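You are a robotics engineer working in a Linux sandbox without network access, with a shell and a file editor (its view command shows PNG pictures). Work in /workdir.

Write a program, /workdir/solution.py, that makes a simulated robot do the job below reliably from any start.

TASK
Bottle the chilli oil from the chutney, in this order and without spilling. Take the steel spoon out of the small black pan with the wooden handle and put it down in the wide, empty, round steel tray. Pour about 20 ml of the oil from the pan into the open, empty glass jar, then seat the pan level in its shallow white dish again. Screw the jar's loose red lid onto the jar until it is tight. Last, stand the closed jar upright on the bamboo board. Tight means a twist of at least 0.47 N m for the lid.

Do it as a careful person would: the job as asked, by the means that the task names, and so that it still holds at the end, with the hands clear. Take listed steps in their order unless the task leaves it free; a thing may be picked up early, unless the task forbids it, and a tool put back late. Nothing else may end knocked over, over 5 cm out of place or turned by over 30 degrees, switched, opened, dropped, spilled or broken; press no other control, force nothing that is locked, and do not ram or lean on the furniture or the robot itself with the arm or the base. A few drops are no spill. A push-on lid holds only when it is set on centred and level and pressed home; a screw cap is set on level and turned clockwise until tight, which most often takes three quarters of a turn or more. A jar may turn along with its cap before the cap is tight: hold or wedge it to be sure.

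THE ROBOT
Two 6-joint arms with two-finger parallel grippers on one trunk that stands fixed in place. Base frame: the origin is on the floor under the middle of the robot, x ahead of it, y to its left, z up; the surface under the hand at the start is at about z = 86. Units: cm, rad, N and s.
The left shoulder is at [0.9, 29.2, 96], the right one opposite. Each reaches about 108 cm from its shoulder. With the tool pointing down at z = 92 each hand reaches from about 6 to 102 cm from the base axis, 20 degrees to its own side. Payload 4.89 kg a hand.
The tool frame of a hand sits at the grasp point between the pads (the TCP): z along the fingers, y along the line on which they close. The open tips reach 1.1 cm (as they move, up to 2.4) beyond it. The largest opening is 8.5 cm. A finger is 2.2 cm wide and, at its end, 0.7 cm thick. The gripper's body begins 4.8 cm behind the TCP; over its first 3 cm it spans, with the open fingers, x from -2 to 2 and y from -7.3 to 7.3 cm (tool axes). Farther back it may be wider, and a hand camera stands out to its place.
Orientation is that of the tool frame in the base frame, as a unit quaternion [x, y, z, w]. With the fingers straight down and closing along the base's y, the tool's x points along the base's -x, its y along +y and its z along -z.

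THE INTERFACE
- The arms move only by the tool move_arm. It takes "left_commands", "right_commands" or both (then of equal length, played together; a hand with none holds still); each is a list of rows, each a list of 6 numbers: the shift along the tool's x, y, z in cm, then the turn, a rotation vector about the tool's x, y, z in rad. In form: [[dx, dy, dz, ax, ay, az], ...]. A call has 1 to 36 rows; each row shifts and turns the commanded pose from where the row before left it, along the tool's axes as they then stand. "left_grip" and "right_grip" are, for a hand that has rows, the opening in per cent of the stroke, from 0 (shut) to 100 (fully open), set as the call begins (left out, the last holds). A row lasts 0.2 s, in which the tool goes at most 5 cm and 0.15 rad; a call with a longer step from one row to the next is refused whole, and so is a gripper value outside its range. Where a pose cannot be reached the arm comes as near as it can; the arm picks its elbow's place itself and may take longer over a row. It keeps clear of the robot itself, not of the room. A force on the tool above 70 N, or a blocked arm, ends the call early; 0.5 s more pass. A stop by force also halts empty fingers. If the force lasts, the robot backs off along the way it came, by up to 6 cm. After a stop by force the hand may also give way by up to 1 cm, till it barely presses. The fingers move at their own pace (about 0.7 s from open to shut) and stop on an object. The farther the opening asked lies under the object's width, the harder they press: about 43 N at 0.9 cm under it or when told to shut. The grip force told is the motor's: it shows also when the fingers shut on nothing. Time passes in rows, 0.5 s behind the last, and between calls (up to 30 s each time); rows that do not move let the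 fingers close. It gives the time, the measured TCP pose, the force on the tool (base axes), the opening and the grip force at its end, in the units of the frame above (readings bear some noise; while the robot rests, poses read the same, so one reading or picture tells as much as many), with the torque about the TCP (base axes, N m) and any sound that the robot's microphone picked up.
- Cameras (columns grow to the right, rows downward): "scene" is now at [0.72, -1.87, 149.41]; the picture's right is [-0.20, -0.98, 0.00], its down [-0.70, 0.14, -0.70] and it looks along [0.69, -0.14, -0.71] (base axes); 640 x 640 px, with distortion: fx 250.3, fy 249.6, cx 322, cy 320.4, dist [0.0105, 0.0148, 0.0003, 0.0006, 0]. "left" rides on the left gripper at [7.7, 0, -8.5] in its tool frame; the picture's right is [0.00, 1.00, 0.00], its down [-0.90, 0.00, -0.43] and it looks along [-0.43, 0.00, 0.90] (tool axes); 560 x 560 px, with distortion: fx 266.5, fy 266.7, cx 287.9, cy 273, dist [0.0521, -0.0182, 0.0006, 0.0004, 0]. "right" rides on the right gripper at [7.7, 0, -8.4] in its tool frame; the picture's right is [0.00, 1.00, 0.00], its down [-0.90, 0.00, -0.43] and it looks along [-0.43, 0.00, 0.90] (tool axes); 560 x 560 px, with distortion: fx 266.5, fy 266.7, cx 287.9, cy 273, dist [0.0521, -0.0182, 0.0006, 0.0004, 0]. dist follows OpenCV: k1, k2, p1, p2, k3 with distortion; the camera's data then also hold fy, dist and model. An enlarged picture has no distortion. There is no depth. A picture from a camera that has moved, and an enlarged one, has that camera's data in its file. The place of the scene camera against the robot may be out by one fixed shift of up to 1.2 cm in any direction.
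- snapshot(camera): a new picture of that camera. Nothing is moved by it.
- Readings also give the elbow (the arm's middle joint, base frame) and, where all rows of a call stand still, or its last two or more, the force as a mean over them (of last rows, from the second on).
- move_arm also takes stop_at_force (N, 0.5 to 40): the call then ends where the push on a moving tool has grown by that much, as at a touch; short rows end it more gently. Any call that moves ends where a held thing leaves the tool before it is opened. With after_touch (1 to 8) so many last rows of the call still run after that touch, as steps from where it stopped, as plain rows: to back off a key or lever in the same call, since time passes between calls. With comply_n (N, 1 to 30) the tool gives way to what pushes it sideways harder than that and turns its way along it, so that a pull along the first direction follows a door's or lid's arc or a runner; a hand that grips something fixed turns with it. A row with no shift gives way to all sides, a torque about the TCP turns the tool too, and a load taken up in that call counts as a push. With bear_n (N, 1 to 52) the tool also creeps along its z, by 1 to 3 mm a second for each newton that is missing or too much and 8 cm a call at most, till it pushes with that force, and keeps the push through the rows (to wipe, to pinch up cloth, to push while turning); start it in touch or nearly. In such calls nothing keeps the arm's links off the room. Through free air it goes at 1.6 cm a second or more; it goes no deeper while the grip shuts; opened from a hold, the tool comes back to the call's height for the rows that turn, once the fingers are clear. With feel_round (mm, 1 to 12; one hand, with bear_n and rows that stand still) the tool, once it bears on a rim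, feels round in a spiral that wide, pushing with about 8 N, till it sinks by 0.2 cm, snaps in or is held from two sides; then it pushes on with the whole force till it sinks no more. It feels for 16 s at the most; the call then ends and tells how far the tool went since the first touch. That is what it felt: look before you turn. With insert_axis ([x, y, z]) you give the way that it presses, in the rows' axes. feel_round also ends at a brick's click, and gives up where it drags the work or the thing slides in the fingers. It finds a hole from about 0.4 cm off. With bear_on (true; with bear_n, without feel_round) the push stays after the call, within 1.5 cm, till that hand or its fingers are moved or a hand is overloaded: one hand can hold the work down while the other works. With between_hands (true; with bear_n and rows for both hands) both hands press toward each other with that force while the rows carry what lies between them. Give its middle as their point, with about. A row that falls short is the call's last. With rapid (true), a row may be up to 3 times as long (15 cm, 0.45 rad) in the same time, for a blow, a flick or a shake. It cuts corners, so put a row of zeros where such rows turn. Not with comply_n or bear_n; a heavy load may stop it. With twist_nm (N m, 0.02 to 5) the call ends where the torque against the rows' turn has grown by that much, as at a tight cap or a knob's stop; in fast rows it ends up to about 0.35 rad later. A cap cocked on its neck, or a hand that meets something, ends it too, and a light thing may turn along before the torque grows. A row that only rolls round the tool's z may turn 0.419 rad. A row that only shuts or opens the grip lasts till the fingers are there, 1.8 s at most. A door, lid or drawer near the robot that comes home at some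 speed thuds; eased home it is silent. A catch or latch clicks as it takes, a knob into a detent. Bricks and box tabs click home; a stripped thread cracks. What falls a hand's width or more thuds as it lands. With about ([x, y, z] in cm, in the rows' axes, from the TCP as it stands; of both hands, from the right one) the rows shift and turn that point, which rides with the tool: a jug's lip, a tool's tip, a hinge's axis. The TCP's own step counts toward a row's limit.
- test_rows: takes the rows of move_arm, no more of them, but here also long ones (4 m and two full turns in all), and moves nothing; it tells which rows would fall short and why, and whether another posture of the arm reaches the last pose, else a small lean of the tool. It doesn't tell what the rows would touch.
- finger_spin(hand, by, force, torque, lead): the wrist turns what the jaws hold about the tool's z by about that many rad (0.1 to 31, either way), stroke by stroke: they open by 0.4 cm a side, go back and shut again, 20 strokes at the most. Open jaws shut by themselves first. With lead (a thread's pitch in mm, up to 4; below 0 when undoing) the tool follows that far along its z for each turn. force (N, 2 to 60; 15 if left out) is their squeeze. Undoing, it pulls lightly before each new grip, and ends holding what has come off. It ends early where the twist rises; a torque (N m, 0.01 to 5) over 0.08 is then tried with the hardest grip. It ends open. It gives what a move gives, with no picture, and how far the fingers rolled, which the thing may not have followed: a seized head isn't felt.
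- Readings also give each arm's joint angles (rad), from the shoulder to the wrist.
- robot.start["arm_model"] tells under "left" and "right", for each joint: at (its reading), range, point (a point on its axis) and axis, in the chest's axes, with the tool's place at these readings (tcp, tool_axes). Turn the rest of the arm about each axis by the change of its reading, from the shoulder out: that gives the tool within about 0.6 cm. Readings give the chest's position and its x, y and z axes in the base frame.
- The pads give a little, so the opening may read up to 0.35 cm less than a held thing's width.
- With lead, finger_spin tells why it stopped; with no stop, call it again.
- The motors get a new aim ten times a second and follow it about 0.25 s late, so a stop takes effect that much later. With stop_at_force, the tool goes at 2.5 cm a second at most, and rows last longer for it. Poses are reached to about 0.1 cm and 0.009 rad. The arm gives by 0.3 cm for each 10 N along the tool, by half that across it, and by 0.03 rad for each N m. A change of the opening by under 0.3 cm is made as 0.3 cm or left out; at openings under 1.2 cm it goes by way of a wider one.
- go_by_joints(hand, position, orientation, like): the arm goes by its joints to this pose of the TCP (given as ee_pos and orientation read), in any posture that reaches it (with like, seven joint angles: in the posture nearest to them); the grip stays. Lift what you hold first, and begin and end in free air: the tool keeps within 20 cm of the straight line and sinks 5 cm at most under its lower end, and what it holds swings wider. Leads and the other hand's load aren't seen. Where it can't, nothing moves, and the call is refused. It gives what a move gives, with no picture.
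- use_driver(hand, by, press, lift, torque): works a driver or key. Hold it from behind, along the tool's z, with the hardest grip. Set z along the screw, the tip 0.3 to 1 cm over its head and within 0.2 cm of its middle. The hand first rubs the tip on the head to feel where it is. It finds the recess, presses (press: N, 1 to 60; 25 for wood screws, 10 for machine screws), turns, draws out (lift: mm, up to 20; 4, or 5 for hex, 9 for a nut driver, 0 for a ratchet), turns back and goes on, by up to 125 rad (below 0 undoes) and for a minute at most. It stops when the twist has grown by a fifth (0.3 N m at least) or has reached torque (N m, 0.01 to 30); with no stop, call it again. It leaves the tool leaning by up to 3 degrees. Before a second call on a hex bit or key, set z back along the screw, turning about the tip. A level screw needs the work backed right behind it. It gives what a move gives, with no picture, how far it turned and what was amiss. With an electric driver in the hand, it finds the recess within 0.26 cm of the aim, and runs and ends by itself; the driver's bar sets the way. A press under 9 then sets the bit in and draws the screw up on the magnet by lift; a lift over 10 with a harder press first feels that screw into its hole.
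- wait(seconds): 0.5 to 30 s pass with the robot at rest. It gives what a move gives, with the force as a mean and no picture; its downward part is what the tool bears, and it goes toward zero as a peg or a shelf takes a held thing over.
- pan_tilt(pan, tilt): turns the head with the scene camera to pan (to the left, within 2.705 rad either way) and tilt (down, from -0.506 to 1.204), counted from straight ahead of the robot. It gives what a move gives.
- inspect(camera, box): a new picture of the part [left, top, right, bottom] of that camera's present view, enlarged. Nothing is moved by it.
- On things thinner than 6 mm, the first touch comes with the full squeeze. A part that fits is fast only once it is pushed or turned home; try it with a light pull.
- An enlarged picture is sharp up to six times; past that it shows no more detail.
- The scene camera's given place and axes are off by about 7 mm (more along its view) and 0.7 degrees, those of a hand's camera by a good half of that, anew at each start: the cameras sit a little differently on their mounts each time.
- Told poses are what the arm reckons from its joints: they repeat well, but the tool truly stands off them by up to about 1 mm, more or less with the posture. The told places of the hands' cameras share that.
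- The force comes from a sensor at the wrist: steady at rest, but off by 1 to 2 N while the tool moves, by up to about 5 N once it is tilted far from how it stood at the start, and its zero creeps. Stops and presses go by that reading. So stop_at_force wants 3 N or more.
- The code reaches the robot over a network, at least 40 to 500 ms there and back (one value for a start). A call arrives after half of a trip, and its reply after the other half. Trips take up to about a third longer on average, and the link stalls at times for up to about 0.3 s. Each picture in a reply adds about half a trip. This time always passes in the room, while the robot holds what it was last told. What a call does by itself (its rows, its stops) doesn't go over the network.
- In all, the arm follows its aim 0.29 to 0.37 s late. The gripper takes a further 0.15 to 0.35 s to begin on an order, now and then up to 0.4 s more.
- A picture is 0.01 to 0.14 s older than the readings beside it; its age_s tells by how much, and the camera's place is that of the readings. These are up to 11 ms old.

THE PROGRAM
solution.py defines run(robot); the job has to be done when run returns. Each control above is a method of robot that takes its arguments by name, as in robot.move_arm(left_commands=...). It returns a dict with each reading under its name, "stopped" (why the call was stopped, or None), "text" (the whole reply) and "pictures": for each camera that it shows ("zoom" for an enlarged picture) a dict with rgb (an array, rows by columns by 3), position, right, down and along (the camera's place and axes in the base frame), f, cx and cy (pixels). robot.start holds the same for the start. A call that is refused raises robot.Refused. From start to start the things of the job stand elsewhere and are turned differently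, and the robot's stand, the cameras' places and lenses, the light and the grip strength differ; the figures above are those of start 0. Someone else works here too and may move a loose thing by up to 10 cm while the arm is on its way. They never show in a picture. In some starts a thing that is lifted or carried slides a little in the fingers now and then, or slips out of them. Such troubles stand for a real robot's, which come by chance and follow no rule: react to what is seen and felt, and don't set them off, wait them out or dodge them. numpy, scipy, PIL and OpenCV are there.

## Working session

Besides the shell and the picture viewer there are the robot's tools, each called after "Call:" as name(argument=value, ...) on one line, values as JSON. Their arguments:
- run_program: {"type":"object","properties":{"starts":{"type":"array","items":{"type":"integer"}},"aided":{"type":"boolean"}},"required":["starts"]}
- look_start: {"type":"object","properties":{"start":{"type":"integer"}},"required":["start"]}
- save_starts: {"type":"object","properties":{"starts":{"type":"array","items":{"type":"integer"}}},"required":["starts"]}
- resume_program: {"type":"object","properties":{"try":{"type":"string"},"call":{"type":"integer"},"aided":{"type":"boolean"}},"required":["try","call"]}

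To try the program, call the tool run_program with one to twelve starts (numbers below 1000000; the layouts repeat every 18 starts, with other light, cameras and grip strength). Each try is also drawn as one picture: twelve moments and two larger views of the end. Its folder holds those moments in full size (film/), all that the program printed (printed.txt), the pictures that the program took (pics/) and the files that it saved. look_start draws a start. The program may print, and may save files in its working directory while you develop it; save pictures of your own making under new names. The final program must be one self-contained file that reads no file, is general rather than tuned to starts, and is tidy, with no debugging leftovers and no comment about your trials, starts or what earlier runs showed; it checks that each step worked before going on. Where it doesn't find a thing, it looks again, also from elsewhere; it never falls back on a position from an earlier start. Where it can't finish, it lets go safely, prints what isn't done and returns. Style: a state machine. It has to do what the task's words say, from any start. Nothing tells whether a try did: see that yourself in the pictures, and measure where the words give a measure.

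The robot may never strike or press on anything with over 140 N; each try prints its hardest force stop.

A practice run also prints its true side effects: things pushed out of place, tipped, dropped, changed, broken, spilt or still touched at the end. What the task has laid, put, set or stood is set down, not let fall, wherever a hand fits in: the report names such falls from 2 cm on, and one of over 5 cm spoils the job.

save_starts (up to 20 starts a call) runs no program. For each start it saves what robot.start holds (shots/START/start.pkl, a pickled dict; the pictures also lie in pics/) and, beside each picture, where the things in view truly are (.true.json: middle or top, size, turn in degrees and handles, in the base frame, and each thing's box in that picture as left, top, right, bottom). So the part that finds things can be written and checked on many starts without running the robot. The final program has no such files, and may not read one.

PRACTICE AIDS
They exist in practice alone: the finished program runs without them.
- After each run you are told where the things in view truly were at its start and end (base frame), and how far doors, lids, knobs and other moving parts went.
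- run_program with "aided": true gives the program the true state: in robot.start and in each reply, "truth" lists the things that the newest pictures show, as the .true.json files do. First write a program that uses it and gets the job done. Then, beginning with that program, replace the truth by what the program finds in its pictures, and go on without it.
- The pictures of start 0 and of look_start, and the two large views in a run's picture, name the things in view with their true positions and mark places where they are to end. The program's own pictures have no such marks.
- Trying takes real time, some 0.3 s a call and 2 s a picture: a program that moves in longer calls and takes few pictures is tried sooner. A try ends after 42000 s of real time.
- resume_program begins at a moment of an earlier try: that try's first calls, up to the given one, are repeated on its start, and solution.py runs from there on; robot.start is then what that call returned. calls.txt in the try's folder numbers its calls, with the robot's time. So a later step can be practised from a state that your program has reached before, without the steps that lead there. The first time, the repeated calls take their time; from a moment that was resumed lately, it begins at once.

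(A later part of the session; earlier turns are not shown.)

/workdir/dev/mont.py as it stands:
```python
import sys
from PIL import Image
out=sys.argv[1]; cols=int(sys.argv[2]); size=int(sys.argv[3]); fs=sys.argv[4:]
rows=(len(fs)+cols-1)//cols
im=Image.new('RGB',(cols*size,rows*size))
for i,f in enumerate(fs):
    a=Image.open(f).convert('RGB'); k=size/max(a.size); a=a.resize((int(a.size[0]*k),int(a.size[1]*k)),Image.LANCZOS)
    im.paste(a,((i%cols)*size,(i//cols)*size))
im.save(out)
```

Call:
run_program(starts=[33,35,36,37,38,39,40,41,42,43,44,45])

```text
start 33: the program ran to its end; ended at 418 s after 289 calls; force stops 0; side effects: none; picture: runs/036_start33/film.png
truly, at the start (base frame, cm): steel spoon middle [82.7, -5.1, 93.0], turned -84.0 degrees; spice tin lid middle [46.0, -33.8, 86.8], turned -63.0 degrees; tempering pan middle [76.2, -1.9, 91.7], turned -90.0 degrees; chutney jar middle [53.2, -8.0, 90.4], turned 145.0 degrees; dish top [82.4, 0.3, 88.6], turned -90.0 degrees; bamboo board middle [81.3, 3.5, 86.9], turned -94.0 degrees; lid middle [52.0, 22.0, 86.7], turned -90.0 degrees; turmeric cup middle [74.2, -36.1, 88.2], turned -90.0 degrees; rock salt cup middle [70.3, -41.5, 88.2], turned -90.0 degrees
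truly, at the end (base frame, cm): steel spoon middle [45.7, -34.0, 87.1], turned -82.0 degrees; spice tin lid middle [46.0, -33.8, 86.8], turned -63.0 degrees; tempering pan middle [76.4, -1.7, 91.7], turned -91.0 degrees; chutney jar middle [74.3, 18.6, 92.2], turned 143.0 degrees; dish top [82.4, 0.3, 88.6], turned -90.0 degrees; bamboo board middle [81.3, 3.5, 86.9], turned -94.0 degrees; rock salt cup middle [70.3, -41.5, 88.2], turned -90.0 degrees; split gram cup middle [74.2, -46.9, 88.2], turned -90.0 degrees; turmeric cup middle [74.2, -36.1, 88.2], turned -90.0 degrees; round spice tin middle [76.0, -41.5, 88.6], turned -90.0 degrees; cumin seeds cup middle [80.6, -44.9, 88.2], turned -90.0 degrees; chilli flakes cup middle [80.6, -38.2, 88.2], turned -90.0 degrees; small burner knob middle [66.4, -75.0, 91.4], turned to 0.0 degrees (shut 0.0, open 160.0); garlic clove middle [68.2, 39.2, 87.0], turned -142.0 degrees
truly, parts that move: small burner knob turns from 0 (shut) to 160 (open) degrees: 0 at the start, 0 to 0 on the way, 0 at the end; right counter cupboard door turns from 0 (shut) to 94 (open) degrees: 0 at the start, 0 to 0 on the way, 0 at the end; top left counter drawer slides from 0 (shut) to 705 (open) mm: 0 at the start, 0 to 0 on the way, 0 at the end; left counter cupboard door turns from 0 (shut) to 94 (open) degrees: 0 at the start, 0 to 0 on the way, 0 at the end
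    0 s  survey
    6 s  calibrate_left
   34 s  calibrate_right
   55 s  take_spoon
   73 s  lay_spoon
   93 s  turn_wrist
  103 s  take_pan
  119 s  watch_jar
  137 s  pour
  143 s  watch_jar
  161 s  pour
         20 ml of oil are in the jar
  221 s  seat_pan
  240 s  check_pan
  248 s  choose_stand
  253 s  take_lid
  268 s  set_lid
  299 s  check_lid
  303 s  hold_jar
  320 s  screw_lid
  379 s  tighten_lid
         the lid took 0.73 N m after 262 degrees
  393 s  stand_jar
  411 s  check_jar
The job is done.

start 35: the program ran to its end; ended at 397 s after 276 calls; force stops 0; side effects: none; picture: runs/036_start35/film.png
truly, at the start (base frame, cm): steel spoon middle [82.7, -5.1, 93.0], turned -84.0 degrees; spice tin lid middle [43.0, -29.1, 86.8], turned -175.0 degrees; tempering pan middle [76.2, -1.9, 91.7], turned -90.0 degrees; chutney jar middle [50.2, -7.5, 90.4], turned 114.0 degrees; dish top [82.4, 0.3, 88.6], turned -90.0 degrees; bamboo board middle [81.3, 3.5, 86.9], turned -94.0 degrees; lid middle [52.0, 22.0, 86.7], turned -90.0 degrees; garlic clove middle [68.2, 39.2, 87.0], turned -142.0 degrees; garlic clove middle [71.4, 37.3, 87.0], turned -90.0 degrees; garlic clove middle [68.8, 42.9, 87.0], turned 126.0 degrees; small steel plate middle [71.0, 40.5, 86.8], turned -90.0 degrees; garlic clove middle [74.0, 39.9, 87.0], turned 2.0 degrees; garlic clove middle [72.5, 43.0, 87.0], turned 94.0 degrees
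truly, at the end (base frame, cm): steel spoon middle [43.0, -29.5, 87.1], turned -81.0 degrees; spice tin lid middle [43.0, -29.1, 86.8], turned -175.0 degrees; tempering pan middle [76.3, -1.9, 91.7], turned -90.0 degrees; chutney jar middle [74.1, 19.5, 92.2], turned 109.0 degrees; dish top [82.4, 0.3, 88.6], turned -90.0 degrees; bamboo board middle [81.3, 3.5, 86.9], turned -94.0 degrees; rock salt cup middle [70.3, -41.5, 88.2], turned -90.0 degrees; split gram cup middle [74.2, -46.9, 88.2], turned -90.0 degrees; turmeric cup middle [74.2, -36.1, 88.2], turned -90.0 degrees; round spice tin middle [76.0, -41.5, 88.6], turned -90.0 degrees; cumin seeds cup middle [80.6, -44.9, 88.2], turned -90.0 degrees; chilli flakes cup middle [80.6, -38.2, 88.2], turned -90.0 degrees; small burner knob middle [66.4, -75.0, 91.4], turned to 0.0 degrees (shut 0.0, open 160.0); garlic clove middle [68.2, 39.2, 87.0], turned -142.0 degrees
truly, parts that move: small burner knob turns from 0 (shut) to 160 (open) degrees: 0 at the start, 0 to 0 on the way, 0 at the end; right counter cupboard door turns from 0 (shut) to 94 (open) degrees: 0 at the start, 0 to 0 on the way, 0 at the end; top left counter drawer slides from 0 (shut) to 705 (open) mm: 0 at the start, 0 to 0 on the way, 0 at the end; left counter cupboard door turns from 0 (shut) to 94 (open) degrees: 0 at the start, 0 to 0 on the way, 0 at the end
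    0 s  survey
    7 s  calibrate_left
   35 s  calibrate_right
   56 s  take_spoon
   75 s  lay_spoon
   95 s  turn_wrist
  105 s  take_pan
  122 s  watch_jar
  139 s  pour
         19 ml of oil are in the jar
  201 s  seat_pan
  221 s  check_pan
  229 s  choose_stand
  234 s  take_lid
  248 s  set_lid
  263 s  check_lid
  267 s  hold_jar
  284 s  screw_lid
  339 s  tighten_lid
         the lid took 0.71 N m after 260 degrees
  353 s  stand_jar
         the left hand stopped: stopped in row 1 (left hand): the held thing left the tool; the commanded pose is now the measured one
  364 s  stand_jar
  365 s  check_jar
  378 s  stand_jar
  390 s  check_jar
The job is done.

start 36: the program ran to its end; ended at 432 s after 267 calls; force stops 0; side effects: none; picture: runs/036_start36/film.png
truly, at the start (base frame, cm): steel spoon middle [82.7, -5.1, 93.0], turned -84.0 degrees; spice tin lid middle [49.8, -32.7, 86.8], turned -68.0 degrees; tempering pan middle [76.2, -1.9, 91.7], turned -90.0 degrees; chutney jar middle [56.8, -6.7, 90.4], turned -156.0 degrees; dish top [82.4, 0.3, 88.6], turned -90.0 degrees; bamboo board middle [81.3, 3.5, 86.9], turned -94.0 degrees; lid middle [52.0, 22.0, 86.7], turned -90.0 degrees
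truly, at the end (base frame, cm): steel spoon middle [49.4, -33.0, 87.1], turned -80.0 degrees; spice tin lid middle [49.8, -32.7, 86.8], turned -68.0 degrees; tempering pan middle [76.2, -1.8, 91.7], turned -91.0 degrees; chutney jar middle [74.5, 19.2, 92.2], turned -158.0 degrees; dish top [82.4, 0.3, 88.6], turned -90.0 degrees; bamboo board middle [81.3, 3.5, 86.9], turned -94.0 degrees; rock salt cup middle [70.3, -41.5, 88.2], turned -90.0 degrees; split gram cup middle [74.2, -46.9, 88.2], turned -90.0 degrees; turmeric cup middle [74.2, -36.1, 88.2], turned -90.0 degrees; round spice tin middle [76.0, -41.5, 88.6], turned -90.0 degrees; cumin seeds cup middle [80.6, -44.9, 88.2], turned -90.0 degrees; chilli flakes cup middle [80.6, -38.2, 88.2], turned -90.0 degrees; small burner knob middle [66.4, -75.0, 91.4], turned to 0.0 degrees (shut 0.0, open 160.0)
truly, parts that move: small burner knob turns from 0 (shut) to 160 (open) degrees: 0 at the start, 0 to 0 on the way, 0 at the end; right counter cupboard door turns from 0 (shut) to 94 (open) degrees: 0 at the start, 0 to 0 on the way, 0 at the end; top left counter drawer slides from 0 (shut) to 705 (open) mm: 0 at the start, 0 to 0 on the way, 0 at the end; left counter cupboard door turns from 0 (shut) to 94 (open) degrees: 0 at the start, 0 to 0 on the way, 0 at the end
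    0 s  survey
    8 s  calibrate_left
   40 s  calibrate_right
   64 s  take_spoon
   86 s  lay_spoon
  107 s  turn_wrist
  118 s  take_pan
  137 s  watch_jar
  156 s  pour
         20 ml of oil are in the jar
  235 s  seat_pan
  257 s  check_pan
  266 s  choose_stand
  271 s  take_lid
  287 s  set_lid
  304 s  check_lid
  308 s  hold_jar
  328 s  screw_lid
  388 s  tighten_lid
         the lid took 0.71 N m after 262 degrees
  404 s  stand_jar
  423 s  check_jar
The job is done.

start 37: the program ran to its end; ended at 377 s after 284 calls; force stops 0; side effects: none; picture: runs/036_start37/film.png
truly, at the start (base frame, cm): steel spoon middle [87.7, 0.0, 93.0], turned -84.0 degrees; spice tin lid middle [52.7, -18.6, 86.8], turned 157.0 degrees; tempering pan middle [81.2, 3.1, 91.7], turned -90.0 degrees; chutney jar middle [59.5, 4.8, 90.4], turned 25.0 degrees; bamboo board middle [86.3, 8.5, 86.9], turned -94.0 degrees; lid middle [57.0, 27.0, 86.7], turned -90.0 degrees; garlic clove middle [73.2, 44.2, 87.0], turned -142.0 degrees; garlic clove middle [76.4, 42.3, 87.0], turned -90.0 degrees
truly, at the end (base frame, cm): steel spoon middle [52.5, -19.0, 87.1], turned -81.0 degrees; spice tin lid middle [52.7, -18.6, 86.8], turned 157.0 degrees; tempering pan middle [81.3, 3.2, 91.7], turned -91.0 degrees; chutney jar middle [79.3, 24.5, 92.2], turned 22.0 degrees; dish top [87.4, 5.4, 88.6], turned -90.0 degrees; bamboo board middle [86.3, 8.5, 86.9], turned -94.0 degrees; rock salt cup middle [75.3, -36.5, 88.2], turned -90.0 degrees; split gram cup middle [79.2, -41.9, 88.2], turned -90.0 degrees; turmeric cup middle [79.2, -31.1, 88.2], turned -90.0 degrees; round spice tin middle [81.0, -36.5, 88.6], turned -90.0 degrees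; small burner knob middle [71.4, -70.0, 91.4], turned to 0.0 degrees (shut 0.0, open 160.0); cumin seeds cup middle [85.6, -39.9, 88.2], turned -90.0 degrees; chilli flakes cup middle [85.6, -33.1, 88.2], turned -90.0 degrees
truly, parts that move: small burner knob turns from 0 (shut) to 160 (open) degrees: 0 at the start, 0 to 0 on the way, 0 at the end; top left counter drawer slides from 0 (shut) to 705 (open) mm: 0 at the start, 0 to 0 on the way, 0 at the end; left counter cupboard door turns from 0 (shut) to 94 (open) degrees: 0 at the start, 0 to 0 on the way, 0 at the end
    0 s  survey
    7 s  calibrate_left
   35 s  calibrate_right
   55 s  take_spoon
   75 s  lay_spoon
   94 s  turn_wrist
  104 s  take_pan
  120 s  watch_jar
  135 s  pour
         20 ml of oil are in the jar
  199 s  seat_pan
  217 s  check_pan
  225 s  choose_stand
  231 s  take_lid
  246 s  set_lid
  266 s  check_lid
  270 s  hold_jar
  286 s  screw_lid
  339 s  tighten_lid
         the lid took 0.69 N m after 261 degrees
  352 s  stand_jar
  370 s  check_jar
The job is done.

start 38: the program ran to its end; ended at 405 s after 281 calls; force stops 0; side effects: none; picture: runs/036_start38/film.png
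truly, at the start (base frame, cm): steel spoon middle [82.7, -5.0, 93.0], turned -84.0 degrees; spice tin lid middle [45.6, -28.0, 86.8], turned 83.0 degrees; tempering pan middle [76.2, -1.9, 91.7], turned -90.0 degrees; chutney jar middle [56.1, -10.1, 90.4], turned 21.0 degrees; dish top [82.4, 0.4, 88.6], turned -90.0 degrees; bamboo board middle [81.3, 3.5, 86.9], turned -94.0 degrees; rock salt cup middle [70.3, -41.5, 88.2], turned -90.0 degrees; turmeric cup middle [74.2, -36.1, 88.2], turned -90.0 degrees; round spice tin middle [76.0, -41.5, 88.6], turned -90.0 degrees; split gram cup middle [74.2, -46.9, 88.2], turned -90.0 degrees; lid middle [52.0, 22.0, 86.7], turned -90.0 degrees
truly, at the end (base frame, cm): steel spoon middle [45.7, -28.0, 87.1], turned -80.0 degrees; spice tin lid middle [45.6, -28.0, 86.8], turned 83.0 degrees; tempering pan middle [76.4, -1.9, 91.7], turned -90.0 degrees; chutney jar middle [74.6, 19.4, 92.2], turned 15.0 degrees; dish top [82.4, 0.4, 88.6], turned -90.0 degrees; bamboo board middle [81.3, 3.5, 86.9], turned -94.0 degrees; rock salt cup middle [70.3, -41.5, 88.2], turned -90.0 degrees; split gram cup middle [74.2, -46.9, 88.2], turned -90.0 degrees; turmeric cup middle [74.2, -36.1, 88.2], turned -90.0 degrees; round spice tin middle [76.0, -41.5, 88.6], turned -90.0 degrees; cumin seeds cup middle [80.6, -44.9, 88.2], turned -90.0 degrees; chilli flakes cup middle [80.6, -38.1, 88.2], turned -90.0 degrees; small burner knob middle [66.4, -75.0, 91.4], turned to 0.0 degrees (shut 0.0, open 160.0); garlic clove middle [68.2, 39.2, 87.0], turned -142.0 degrees
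truly, parts that move: small burner knob turns from 0 (shut) to 160 (open) degrees: 0 at the start, 0 to 0 on the way, 0 at the end; right counter cupboard door turns from 0 (shut) to 94 (open) degrees: 0 at the start, 0 to 0 on the way, 0 at the end; top left counter drawer slides from 0 (shut) to 705 (open) mm: 0 at the start, 0 to 0 on the way, 0 at the end; left counter cupboard door turns from 0 (shut) to 94 (open) degrees: 0 at the start, 0 to 0 on the way, 0 at the end
    0 s  survey
    6 s  calibrate_left
   34 s  calibrate_right
   54 s  take_spoon
   73 s  lay_spoon
   94 s  turn_wrist
  104 s  take_pan
  120 s  watch_jar
  137 s  pour
         8 ml of oil are in the jar
  179 s  pour
         18 ml of oil are in the jar
  212 s  seat_pan
  232 s  check_pan
  239 s  choose_stand
  245 s  take_lid
  259 s  set_lid
  291 s  check_lid
  295 s  hold_jar
  312 s  screw_lid
  366 s  tighten_lid
         the lid took 0.69 N m after 260 degrees
  379 s  stand_jar
  398 s  check_jar
The job is done.

start 39: the program ran to its end; ended at 486 s after 280 calls; force stops 0; side effects: none; picture: runs/036_start39/film.png
truly, at the start (base frame, cm): steel spoon middle [82.7, -10.0, 93.0], turned -84.0 degrees; spice tin lid middle [46.2, -32.8, 86.8], turned 164.0 degrees; tempering pan middle [76.2, -6.9, 91.7], turned -90.0 degrees; chutney jar middle [49.6, -2.9, 90.4], turned 134.0 degrees; bamboo board middle [81.3, -1.5, 86.9], turned -94.0 degrees; lid middle [52.0, 17.0, 86.7], turned -90.0 degrees; garlic clove middle [68.2, 34.2, 87.0], turned -142.0 degrees; garlic clove middle [71.4, 32.3, 87.0], turned -90.0 degrees; garlic clove middle [68.8, 37.9, 87.0], turned 126.0 degrees; small steel plate middle [71.0, 35.5, 86.8], turned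 -90.0 degrees; garlic clove middle [74.0, 34.9, 87.0], turned 2.0 degrees; garlic clove middle [72.5, 38.1, 87.0], turned 94.0 degrees; rock salt cup middle [70.3, -46.5, 88.2], turned -90.0 degrees
truly, at the end (base frame, cm): steel spoon middle [45.7, -33.0, 87.1], turned -81.0 degrees; spice tin lid middle [46.2, -32.8, 86.8], turned 164.0 degrees; tempering pan middle [76.4, -6.9, 91.7], turned -90.0 degrees; chutney jar middle [74.5, 14.2, 92.2], turned 130.0 degrees; dish top [82.4, -4.6, 88.6], turned -90.0 degrees; bamboo board middle [81.3, -1.5, 86.9], turned -94.0 degrees; rock salt cup middle [70.3, -46.5, 88.2], turned -90.0 degrees; turmeric cup middle [74.2, -41.1, 88.2], turned -90.0 degrees; split gram cup middle [74.2, -51.9, 88.2], turned -90.0 degrees; round spice tin middle [76.0, -46.5, 88.6], turned -90.0 degrees; chilli flakes cup middle [80.6, -43.1, 88.2], turned -90.0 degrees; cumin seeds cup middle [80.6, -49.9, 88.2], turned -90.0 degrees; small burner knob middle [66.4, -80.0, 91.4], turned to 0.0 degrees (shut 0.0, open 160.0)
truly, parts that move: small burner knob turns from 0 (shut) to 160 (open) degrees: 0 at the start, 0 to 0 on the way, 0 at the end; right counter cupboard door turns from 0 (shut) to 94 (open) degrees: 0 at the start, 0 to 0 on the way, 0 at the end; top left counter drawer slides from 0 (shut) to 705 (open) mm: 0 at the start, 0 to 0 on the way, 0 at the end; left counter cupboard door turns from 0 (shut) to 94 (open) degrees: 0 at the start, 0 to 0 on the way, 0 at the end
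    0 s  survey
    8 s  calibrate_left
   46 s  calibrate_right
   74 s  take_spoon
  100 s  lay_spoon
  125 s  turn_wrist
  137 s  take_pan
  158 s  watch_jar
  179 s  pour
         19 ml of oil are in the jar
  274 s  seat_pan
  297 s  check_pan
  306 s  choose_stand
  313 s  take_lid
  333 s  set_lid
  351 s  check_lid
  355 s  hold_jar
  376 s  screw_lid
  439 s  tighten_lid
         the lid took 0.68 N m after 260 degrees
  456 s  stand_jar
  477 s  check_jar
The job is done.

start 40: the program ran to its end; ended at 430 s after 285 calls; force stops 0; side effects: none; picture: runs/036_start40/film.png
truly, at the start (base frame, cm): steel spoon middle [82.7, -5.0, 93.0], turned -84.0 degrees; spice tin lid middle [53.0, -35.3, 86.8], turned 93.0 degrees; tempering pan middle [76.2, -1.9, 91.7], turned -90.0 degrees; chutney jar middle [39.3, 4.6, 90.4], turned -72.0 degrees; dish top [82.4, 0.4, 88.6], turned -90.0 degrees; bamboo board middle [81.3, 3.5, 86.9], turned -94.0 degrees; lid middle [52.0, 22.0, 86.7], turned -90.0 degrees; garlic clove middle [68.2, 39.2, 87.0], turned -142.0 degrees; garlic clove middle [71.4, 37.3, 87.0], turned -90.0 degrees; garlic clove middle [68.8, 42.9, 87.0], turned 126.0 degrees; small steel plate middle [71.0, 40.5, 86.8], turned -90.0 degrees; garlic clove middle [74.0, 39.9, 87.0], turned 2.0 degrees; garlic clove middle [72.5, 43.1, 87.0], turned 94.0 degrees
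truly, at the end (base frame, cm): steel spoon middle [53.2, -35.0, 87.1], turned -79.0 degrees; spice tin lid middle [53.0, -35.3, 86.8], turned 93.0 degrees; tempering pan middle [76.2, -1.8, 91.7], turned -90.0 degrees; chutney jar middle [74.3, 18.7, 92.2], turned -75.0 degrees; dish top [82.4, 0.4, 88.6], turned -90.0 degrees; bamboo board middle [81.3, 3.5, 86.9], turned -94.0 degrees; rock salt cup middle [70.3, -41.5, 88.2], turned -90.0 degrees; split gram cup middle [74.2, -46.9, 88.2], turned -90.0 degrees; turmeric cup middle [74.2, -36.1, 88.2], turned -90.0 degrees; round spice tin middle [76.0, -41.5, 88.6], turned -90.0 degrees; cumin seeds cup middle [80.6, -44.9, 88.2], turned -90.0 degrees; chilli flakes cup middle [80.6, -38.1, 88.2], turned -90.0 degrees; small burner knob middle [66.4, -75.0, 91.4], turned to 0.0 degrees (shut 0.0, open 160.0); garlic clove middle [68.2, 39.2, 87.0], turned -142.0 degrees
truly, parts that move: small burner knob turns from 0 (shut) to 160 (open) degrees: 0 at the start, 0 to 0 on the way, 0 at the end; right counter cupboard door turns from 0 (shut) to 94 (open) degrees: 0 at the start, 0 to 0 on the way, 0 at the end; top left counter drawer slides from 0 (shut) to 705 (open) mm: 0 at the start, 0 to 0 on the way, 0 at the end; left counter cupboard door turns from 0 (shut) to 94 (open) degrees: -0 at the start, -0 to -0 on the way, -0 at the end
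    0 s  survey
    8 s  calibrate_left
   36 s  calibrate_right
   59 s  take_spoon
   81 s  lay_spoon
  102 s  turn_wrist
  112 s  take_pan
  129 s  watch_jar
  147 s  pour
         17 ml of oil are in the jar
  216 s  pour
         18 ml of oil are in the jar
  244 s  seat_pan
  265 s  check_pan
  273 s  choose_stand
  279 s  take_lid
  293 s  set_lid
  308 s  check_lid
  311 s  hold_jar
  330 s  screw_lid
  387 s  tighten_lid
         the lid took 0.75 N m after 262 degrees
  402 s  stand_jar
  422 s  check_jar
The job is done.

start 41: the program ran to its end; ended at 372 s after 267 calls; force stops 0; side effects: none; picture: runs/036_start41/film.png
truly, at the start (base frame, cm): steel spoon middle [82.7, -5.1, 93.0], turned -84.0 degrees; spice tin lid middle [46.3, -28.5, 86.8], turned 123.0 degrees; tempering pan middle [76.2, -1.9, 91.7], turned -90.0 degrees; chutney jar middle [40.7, 18.1, 90.4], turned 110.0 degrees; dish top [82.4, 0.3, 88.6], turned -90.0 degrees; bamboo board middle [81.3, 3.5, 86.9], turned -94.0 degrees; lid middle [52.0, 22.0, 86.7], turned -90.0 degrees; garlic clove middle [68.2, 39.2, 87.0], turned -142.0 degrees; garlic clove middle [71.4, 37.3, 87.0], turned -90.0 degrees; garlic clove middle [68.8, 42.9, 87.0], turned 126.0 degrees; small steel plate middle [71.0, 40.5, 86.8], turned -90.0 degrees; garlic clove middle [74.0, 39.9, 87.0], turned 2.0 degrees; garlic clove middle [72.5, 43.0, 87.0], turned 94.0 degrees
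truly, at the end (base frame, cm): steel spoon middle [45.8, -28.7, 87.1], turned -83.0 degrees; spice tin lid middle [46.3, -28.5, 86.8], turned 123.0 degrees; tempering pan middle [76.4, -1.8, 91.7], turned -90.0 degrees; chutney jar middle [74.3, 19.2, 92.2], turned 102.0 degrees; dish top [82.4, 0.3, 88.6], turned -90.0 degrees; bamboo board middle [81.3, 3.5, 86.9], turned -94.0 degrees; rock salt cup middle [70.3, -41.5, 88.2], turned -90.0 degrees; split gram cup middle [74.2, -46.9, 88.2], turned -90.0 degrees; turmeric cup middle [74.2, -36.1, 88.2], turned -90.0 degrees; round spice tin middle [76.0, -41.5, 88.6], turned -90.0 degrees; cumin seeds cup middle [80.6, -44.9, 88.2], turned -90.0 degrees; chilli flakes cup middle [80.6, -38.2, 88.2], turned -90.0 degrees; small burner knob middle [66.4, -75.0, 91.4], turned to 0.0 degrees (shut 0.0, open 160.0); garlic clove middle [68.2, 39.2, 87.0], turned -142.0 degrees
truly, parts that move: small burner knob turns from 0 (shut) to 160 (open) degrees: 0 at the start, 0 to 0 on the way, 0 at the end; right counter cupboard door turns from 0 (shut) to 94 (open) degrees: 0 at the start, 0 to 0 on the way, 0 at the end; top left counter drawer slides from 0 (shut) to 705 (open) mm: 0 at the start, 0 to 0 on the way, 0 at the end; second left counter drawer slides from 0 (shut) to 705 (open) mm: 0 at the start, 0 to 0 on the way, 0 at the end
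    0 s  survey
    7 s  calibrate_left
   32 s  calibrate_right
   53 s  take_spoon
   72 s  lay_spoon
   92 s  turn_wrist
  102 s  take_pan
  118 s  watch_jar
  135 s  pour
         19 ml of oil are in the jar
  197 s  seat_pan
  217 s  check_pan
  225 s  choose_stand
  230 s  take_lid
  244 s  set_lid
  255 s  check_lid
  259 s  hold_jar
  276 s  screw_lid
  329 s  tighten_lid
         the lid took 0.73 N m after 266 degrees
  345 s  stand_jar
  365 s  check_jar
The job is done.

start 42: the program ran to its end; ended at 381 s after 268 calls; force stops 0; side effects: none; picture: runs/036_start42/film.png
truly, at the start (base frame, cm): steel spoon middle [87.7, -0.1, 93.0], turned -84.0 degrees; spice tin lid middle [51.4, -31.6, 86.8], turned -15.0 degrees; tempering pan middle [81.2, 3.1, 91.7], turned -90.0 degrees; chutney jar middle [61.3, 7.3, 90.4], turned -66.0 degrees; dish top [87.4, 5.3, 88.6], turned -90.0 degrees; bamboo board middle [86.3, 8.5, 86.9], turned -94.0 degrees; lid middle [57.0, 27.0, 86.7], turned -90.0 degrees
truly, at the end (base frame, cm): steel spoon middle [51.5, -32.4, 87.1], turned -81.0 degrees; spice tin lid middle [51.4, -31.6, 86.8], turned -15.0 degrees; tempering pan middle [81.3, 3.2, 91.7], turned -91.0 degrees; chutney jar middle [79.5, 24.0, 92.2], turned -69.0 degrees; dish top [87.4, 5.3, 88.6], turned -90.0 degrees; bamboo board middle [86.3, 8.5, 86.9], turned -94.0 degrees; rock salt cup middle [75.3, -36.5, 88.2], turned -90.0 degrees; split gram cup middle [79.2, -41.9, 88.2], turned -90.0 degrees; turmeric cup middle [79.2, -31.1, 88.2], turned -90.0 degrees; round spice tin middle [81.0, -36.5, 88.6], turned -90.0 degrees; small burner knob middle [71.4, -70.0, 91.4], turned to 0.0 degrees (shut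 0.0, open 160.0); cumin seeds cup middle [85.6, -39.9, 88.2], turned -90.0 degrees; chilli flakes cup middle [85.6, -33.2, 88.2], turned -90.0 degrees
truly, parts that move: small burner knob turns from 0 (shut) to 160 (open) degrees: 0 at the start, 0 to 0 on the way, 0 at the end; right counter cupboard door turns from 0 (shut) to 94 (open) degrees: 0 at the start, 0 to 0 on the way, 0 at the end; top left counter drawer slides from 0 (shut) to 705 (open) mm: 0 at the start, 0 to 0 on the way, 0 at the end; second left counter drawer slides from 0 (shut) to 705 (open) mm: 0 at the start, 0 to 0 on the way, 0 at the end
    0 s  survey
    7 s  calibrate_left
   35 s  calibrate_right
   56 s  take_spoon
   75 s  lay_spoon
   95 s  turn_wrist
  105 s  take_pan
  121 s  watch_jar
  137 s  pour
         18 ml of oil are in the jar
  203 s  seat_pan
  222 s  check_pan
  230 s  choose_stand
  236 s  take_lid
  249 s  set_lid
  263 s  check_lid
  267 s  hold_jar
  284 s  screw_lid
  340 s  tighten_lid
         the lid took 0.74 N m after 263 degrees
  355 s  stand_jar
  373 s  check_jar
The job is done.

start 43: the program ran to its end; ended at 386 s after 263 calls; force stops 0; side effects: none; picture: runs/036_start43/film.png
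truly, at the start (base frame, cm): steel spoon middle [77.7, -5.0, 93.0], turned -84.0 degrees; spice tin lid middle [41.0, -16.4, 86.8], turned 114.0 degrees; tempering pan middle [71.2, -1.9, 91.7], turned -90.0 degrees; chutney jar middle [34.1, 3.0, 90.4], turned -87.0 degrees; dish top [77.4, 0.3, 88.6], turned -90.0 degrees; bamboo board middle [76.3, 3.5, 86.9], turned -94.0 degrees; lid middle [47.0, 22.0, 86.7], turned -90.0 degrees; turmeric cup middle [69.2, -36.1, 88.2], turned -90.0 degrees; garlic clove middle [63.2, 39.2, 87.0], turned -142.0 degrees; rock salt cup middle [65.3, -41.5, 88.2], turned -90.0 degrees; garlic clove middle [66.4, 37.3, 87.0], turned -90.0 degrees; garlic clove middle [63.8, 42.9, 87.0], turned 126.0 degrees; small steel plate middle [66.0, 40.5, 86.8], turned -90.0 degrees; garlic clove middle [69.0, 39.9, 87.0], turned 2.0 degrees; garlic clove middle [67.5, 43.1, 87.0], turned 94.0 degrees; round spice tin middle [71.0, -41.5, 88.6], turned -90.0 degrees
truly, at the end (base frame, cm): steel spoon middle [40.7, -16.2, 87.1], turned -84.0 degrees; spice tin lid middle [41.0, -16.4, 86.8], turned 114.0 degrees; tempering pan middle [71.3, -1.8, 91.7], turned -91.0 degrees; chutney jar middle [69.3, 18.8, 92.2], turned -89.0 degrees; dish top [77.4, 0.3, 88.6], turned -90.0 degrees; bamboo board middle [76.3, 3.5, 86.9], turned -94.0 degrees; rock salt cup middle [65.3, -41.5, 88.2], turned -90.0 degrees; split gram cup middle [69.2, -46.9, 88.2], turned -90.0 degrees; turmeric cup middle [69.2, -36.1, 88.2], turned -90.0 degrees; round spice tin middle [71.0, -41.5, 88.6], turned -90.0 degrees; cumin seeds cup middle [75.6, -44.9, 88.2], turned -90.0 degrees; chilli flakes cup middle [75.6, -38.2, 88.2], turned -90.0 degrees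; small burner knob middle [61.4, -75.0, 91.4], turned to 0.0 degrees (shut 0.0, open 160.0); garlic clove middle [63.2, 39.2, 87.0], turned -142.0 degrees; garlic clove middle [63.8, 42.9, 87.0], turned 126.0 degrees; garlic clove middle [66.4, 37.3, 87.0], turned -90.0 degrees
truly, parts that move: left counter cupboard door turns from 0 (shut) to 94 (open) degrees: 0 at the start, 0 to 0 on the way, -0 at the end; top left counter drawer slides from 0 (shut) to 705 (open) mm: 0 at the start, 0 to 0 on the way, 0 at the end; small burner knob turns from 0 (shut) to 160 (open) degrees: 0 at the start, 0 to 0 on the way, 0 at the end
    0 s  survey
    7 s  calibrate_left
   35 s  calibrate_right
   57 s  take_spoon
   76 s  lay_spoon
   96 s  turn_wrist
  106 s  take_pan
  123 s  watch_jar
  141 s  pour
         19 ml of oil are in the jar
  206 s  seat_pan
  227 s  check_pan
  235 s  choose_stand
  240 s  take_lid
  254 s  set_lid
  268 s  check_lid
  272 s  hold_jar
  290 s  screw_lid
  344 s  tighten_lid
         the lid took 0.74 N m after 261 degrees
  359 s  stand_jar
  379 s  check_jar
The job is done.

start 44: the program ran to its end; ended at 472 s after 292 calls; force stops 0; side effects: none; picture: runs/036_start44/film.png
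truly, at the start (base frame, cm): steel spoon middle [82.7, -5.1, 93.0], turned -84.0 degrees; spice tin lid middle [48.7, -27.9, 86.8], turned -79.0 degrees; tempering pan middle [76.2, -1.9, 91.7], turned -90.0 degrees; chutney jar middle [48.7, -9.3, 90.4], turned 92.0 degrees; dish top [82.4, 0.3, 88.6], turned -90.0 degrees; bamboo board middle [81.3, 3.5, 86.9], turned -94.0 degrees; lid middle [52.0, 22.0, 86.7], turned -90.0 degrees; garlic clove middle [68.2, 39.2, 87.0], turned -142.0 degrees; garlic clove middle [71.4, 37.3, 87.0], turned -90.0 degrees; garlic clove middle [68.8, 42.9, 87.0], turned 126.0 degrees; small steel plate middle [71.0, 40.5, 86.8], turned -90.0 degrees; garlic clove middle [74.0, 39.9, 87.0], turned 2.0 degrees
truly, at the end (base frame, cm): steel spoon middle [49.1, -28.7, 87.1], turned -81.0 degrees; spice tin lid middle [48.7, -27.9, 86.8], turned -79.0 degrees; tempering pan middle [76.3, -1.8, 91.7], turned -91.0 degrees; chutney jar middle [74.1, 19.5, 92.2], turned 89.0 degrees; dish top [82.4, 0.3, 88.6], turned -90.0 degrees; bamboo board middle [81.3, 3.5, 86.9], turned -94.0 degrees; rock salt cup middle [70.3, -41.5, 88.2], turned -90.0 degrees; split gram cup middle [74.2, -46.9, 88.2], turned -90.0 degrees; turmeric cup middle [74.2, -36.1, 88.2], turned -90.0 degrees; round spice tin middle [76.0, -41.5, 88.6], turned -90.0 degrees; cumin seeds cup middle [80.6, -44.9, 88.2], turned -90.0 degrees; chilli flakes cup middle [80.6, -38.2, 88.2], turned -90.0 degrees; small burner knob middle [66.4, -75.0, 91.4], turned to 0.0 degrees (shut 0.0, open 160.0); garlic clove middle [68.2, 39.2, 87.0], turned -142.0 degrees
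truly, parts that move: small burner knob turns from 0 (shut) to 160 (open) degrees: 0 at the start, 0 to 0 on the way, 0 at the end; right counter cupboard door turns from 0 (shut) to 94 (open) degrees: 0 at the start, 0 to 0 on the way, 0 at the end; left counter cupboard door turns from 0 (shut) to 94 (open) degrees: 0 at the start, 0 to 0 on the way, 0 at the end; top left counter drawer slides from 0 (shut) to 705 (open) mm: 0 at the start, 0 to 0 on the way, 0 at the end
    0 s  survey
    8 s  calibrate_left
   40 s  calibrate_right
   64 s  take_spoon
   88 s  lay_spoon
  109 s  turn_wrist
  120 s  take_pan
  139 s  watch_jar
  159 s  pour
         17 ml of oil are in the jar
  241 s  pour
         20 ml of oil are in the jar
  273 s  seat_pan
  295 s  check_pan
  305 s  choose_stand
  310 s  take_lid
  327 s  set_lid
  344 s  check_lid
  348 s  hold_jar
  367 s  screw_lid
  428 s  tighten_lid
         the lid took 0.68 N m after 260 degrees
  443 s  stand_jar
  464 s  check_jar
The job is done.

start 45: the program ran to its end; ended at 368 s after 260 calls; force stops 0; side effects: none; picture: runs/036_start45/film.png
truly, at the start (base frame, cm): steel spoon middle [77.7, -5.0, 93.0], turned -84.0 degrees; spice tin lid middle [45.0, -41.4, 86.8], turned -114.0 degrees; tempering pan middle [71.2, -1.9, 91.7], turned -90.0 degrees; chutney jar middle [34.2, 16.1, 90.4], turned 77.0 degrees; dish top [77.4, 0.3, 88.6], turned -90.0 degrees; bamboo board middle [76.3, 3.5, 86.9], turned -94.0 degrees; lid middle [47.0, 22.0, 86.7], turned -90.0 degrees
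truly, at the end (base frame, cm): steel spoon middle [44.8, -41.7, 87.1], turned -85.0 degrees; spice tin lid middle [45.0, -41.4, 86.8], turned -113.0 degrees; tempering pan middle [71.2, -1.9, 91.7], turned -90.0 degrees; chutney jar middle [69.0, 19.4, 92.2], turned 74.0 degrees; dish top [77.4, 0.3, 88.6], turned -90.0 degrees; bamboo board middle [76.3, 3.5, 86.9], turned -94.0 degrees; rock salt cup middle [65.3, -41.5, 88.2], turned -90.0 degrees; split gram cup middle [69.2, -46.9, 88.2], turned -90.0 degrees; turmeric cup middle [69.2, -36.1, 88.2], turned -90.0 degrees; round spice tin middle [71.0, -41.5, 88.6], turned -90.0 degrees; cumin seeds cup middle [75.6, -44.9, 88.2], turned -90.0 degrees; chilli flakes cup middle [75.6, -38.2, 88.2], turned -90.0 degrees; small burner knob middle [61.4, -75.0, 91.4], turned to 0.0 degrees (shut 0.0, open 160.0); garlic clove middle [63.2, 39.2, 87.0], turned -142.0 degrees; garlic clove middle [63.8, 42.9, 87.0], turned 126.0 degrees; small burner's pan support middle [78.0, -75.0, 96.3], turned -90.0 degrees
truly, parts that move: small burner knob turns from 0 (shut) to 160 (open) degrees: 0 at the start, 0 to 0 on the way, 0 at the end; right counter cupboard door turns from 0 (shut) to 94 (open) degrees: 0 at the start, 0 to 0 on the way, 0 at the end; top left counter drawer slides from 0 (shut) to 705 (open) mm: 0 at the start, 0 to 0 on the way, 0 at the end; second left counter drawer slides from 0 (shut) to 705 (open) mm: 0 at the start, 0 to 0 on the way, 0 at the end
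    0 s  survey
    7 s  calibrate_left
   32 s  calibrate_right
   52 s  take_spoon
   72 s  lay_spoon
   91 s  turn_wrist
  101 s  take_pan
  117 s  watch_jar
  134 s  pour
         18 ml of oil are in the jar
  190 s  seat_pan
  210 s  check_pan
  217 s  choose_stand
  222 s  take_lid
  235 s  set_lid
  256 s  check_lid
  259 s  hold_jar
  276 s  screw_lid
  328 s  tighten_lid
         the lid took 0.72 N m after 261 degrees
  342 s  stand_jar
  361 s  check_jar
The job is done.
```

```bash
cd /workdir && md5sum solution.py && ls runs | grep 036 && ls runs/036_start38 runs/036_start38/film && ls runs/036_start38/pics | head -100 && cat runs/036_start38/printed.txt
```

```text
f8fcddd1806db2052883df94d1af379b  solution.py
036_start33
036_start35
036_start36
036_start37
036_start38
036_start39
036_start40
036_start41
036_start42
036_start43
036_start44
036_start45
runs/036_start38:
calls.txt
film
film.png
pics
printed.txt
solution.py

runs/036_start38/film:
00_0s.png
01_19s.png
02_40s.png
03_65s.png
04_96s.png
05_119s.png
06_148s.png
07_178s.png
08_226s.png
09_290s.png
10_343s.png
11_405s.png
000_left.json
000_left.png
000_right.json
000_right.png
000_scene.json
000_scene.png
008_scene.json
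008_scene.png
013_left.json
013_left.png
015_left.json
015_left.png
016_zoom.json
016_zoom.png
018_left.json
018_left.png
019_zoom.json
019_zoom.png
022_left.json
022_left.png
023_zoom.json
023_zoom.png
026_left.json
026_left.png
027_zoom.json
027_zoom.png
035_right.json
035_right.png
038_right.json
038_right.png
039_zoom.json
039_zoom.png
041_right.json
041_right.png
042_zoom.json
042_zoom.png
045_right.json
045_right.png
046_zoom.json
046_zoom.png
048_right.json
048_right.png
049_zoom.json
049_zoom.png
055_right.json
055_right.png
059_right.json
059_right.png
063_right.json
063_right.png
075_right.json
075_right.png
078_right.json
078_right.png
080_right.json
080_right.png
085_right.json
085_right.png
096_right.json
096_right.png
099_right.json
099_right.png
102_right.json
102_right.png
105_right.json
105_right.png
107_right.json
107_right.png
112_left.json
112_left.png
115_right.json
115_right.png
116_left.json
116_left.png
120_left.json
120_left.png
125_right.json
125_right.png
126_left.json
126_left.png
128_right.json
128_right.png
131_zoom.json
131_zoom.png
132_right.json
132_right.png
136_zoom.json
136_zoom.png
137_right.json
137_right.png
140_zoom.json
140_zoom.png
141_right.json
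141_right.png
145_zoom.json
145_zoom.png
146_right.json
146_right.png
149_zoom.json
149_zoom.png
    0 s  survey
    6 s  calibrate_left
   34 s  calibrate_right
   54 s  take_spoon
   73 s  lay_spoon
   94 s  turn_wrist
  104 s  take_pan
  120 s  watch_jar
  137 s  pour
         8 ml of oil are in the jar
  179 s  pour
         18 ml of oil are in the jar
  212 s  seat_pan
  232 s  check_pan
  239 s  choose_stand
  245 s  take_lid
  259 s  set_lid
  291 s  check_lid
  295 s  hold_jar
  312 s  screw_lid
  366 s  tighten_lid
         the lid took 0.69 N m after 260 degrees
  379 s  stand_jar
  398 s  check_jar
The job is done.
```

```bash
cd /workdir && cat solution.py | wc -l
```

```text
1334
```

```bash
cd /workdir && python3 dev/mont.py /tmp/m.png 4 480 runs/036_start*/film/11_* && ls runs/036_start38/pics | tail -n +100 && cat runs/036_start38/calls.txt | sed -n 120,230p | cut -c1-200
```

```text
149_zoom.png
150_right.json
150_right.png
153_zoom.json
153_zoom.png
154_right.json
154_right.png
158_zoom.json
158_zoom.png
161_zoom.json
161_zoom.png
163_zoom.json
163_zoom.png
167_zoom.json
167_zoom.png
170_right.json
170_right.png
171_left.json
171_left.png
173_right.json
173_right.png
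177_zoom.json
177_zoom.png
179_zoom.json
179_zoom.png
181_zoom.json
181_zoom.png
183_zoom.json
183_zoom.png
184_right.json
184_right.png
188_zoom.json
188_zoom.png
191_zoom.json
191_zoom.png
193_zoom.json
193_zoom.png
197_zoom.json
197_zoom.png
203_right.json
203_right.png
206_right.json
206_right.png
213_right.json
213_right.png
220_left.json
220_left.png
224_left.json
224_left.png
227_left.json
227_left.png
230_left.json
230_left.png
233_left.json
233_left.png
237_left.json
237_left.png
242_left.json
242_left.png
244_left.json
244_left.png
253_left.json
253_left.png
259_right.json
259_right.png
262_right.json
262_right.png
268_left.json
268_left.png
316_left.json
316_left.png
120 153.8 s snapshot
121 155.2 s move_arm
122 157.3 s wait
123 157.4 s inspect
124 157.5 s snapshot
125 158.8 s move_arm
126 160.8 s wait
127 160.9 s inspect
128 161.0 s snapshot
129 162.5 s move_arm
130 164.5 s wait
131 164.6 s inspect
132 164.7 s snapshot
133 166.2 s move_arm
134 168.2 s wait
135 168.3 s inspect
136 170.3 s move_arm
137 173.4 s wait
138 173.5 s inspect
139 174.6 s wait
140 174.7 s inspect
141 177.9 s move_arm
142 178.9 s wait
143 179.0 s inspect
144 180.6 s wait
145 181.6 s move_arm
146 181.7 s snapshot
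147 181.8 s snapshot
148 184.2 s move_arm
149 184.3 s snapshot
150 189.1 s move_arm
151 191.2 s wait
152 191.3 s inspect
153 193.4 s wait
154 193.5 s inspect
155 195.6 s wait
156 195.7 s inspect
157 197.8 s wait
158 197.9 s inspect
159 198.0 s snapshot
160 199.1 s move_arm
161 201.2 s wait
162 201.2 s inspect
163 203.3 s move_arm
164 206.3 s wait
165 206.4 s inspect
166 207.5 s wait
167 207.6 s inspect
168 211.2 s move_arm
169 212.3 s wait
170 212.4 s inspect
171 214.0 s wait
172 215.8 s move_arm
173 215.8 s test_rows
174 220.0 s move_arm
175 222.7 s move_arm
176 222.8 s snapshot
177 225.9 s move_arm
178 225.9 s snapshot
179 227.4 s move_arm
180 230.4 s move_arm
181 231.8 s move_arm
182 233.3 s wait
183 233.4 s test_rows
184 235.6 s move_arm
185 235.7 s snapshot
186 236.1 s test_rows
187 239.4 s move_arm
188 241.0 s wait
189 241.1 s test_rows
190 244.6 s move_arm
191 244.7 s snapshot
192 246.3 s wait
193 246.4 s test_rows
194 248.8 s move_arm
195 248.9 s snapshot
196 249.0 s test_rows
197 250.0 s move_arm
198 250.1 s snapshot
199 250.3 s test_rows
200 251.2 s move_arm
201 251.3 s snapshot
202 253.0 s move_arm
203 253.0 s snapshot
204 255.2 s move_arm
205 257.4 s move_arm
206 259.0 s move_arm
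207 259.1 s snapshot
208 260.7 s wait
209 260.8 s test_rows
210 266.7 s move_arm
211 266.8 s snapshot
212 268.4 s move_arm
213 268.5 s snapshot
214 269.7 s move_arm
215 271.6 s move_arm
216 289.6 s move_arm
217 291.4 s move_arm
218 292.9 s wait
219 293.0 s test_rows
220 294.8 s move_arm
221 294.8 s snapshot
222 296.5 s wait
223 296.6 s test_rows
224 300.7 s move_arm
225 300.8 s test_rows
226 304.1 s move_arm
227 304.2 s snapshot
228 305.7 s move_arm
229 305.8 s snapshot
230 309.6 s move_arm
```

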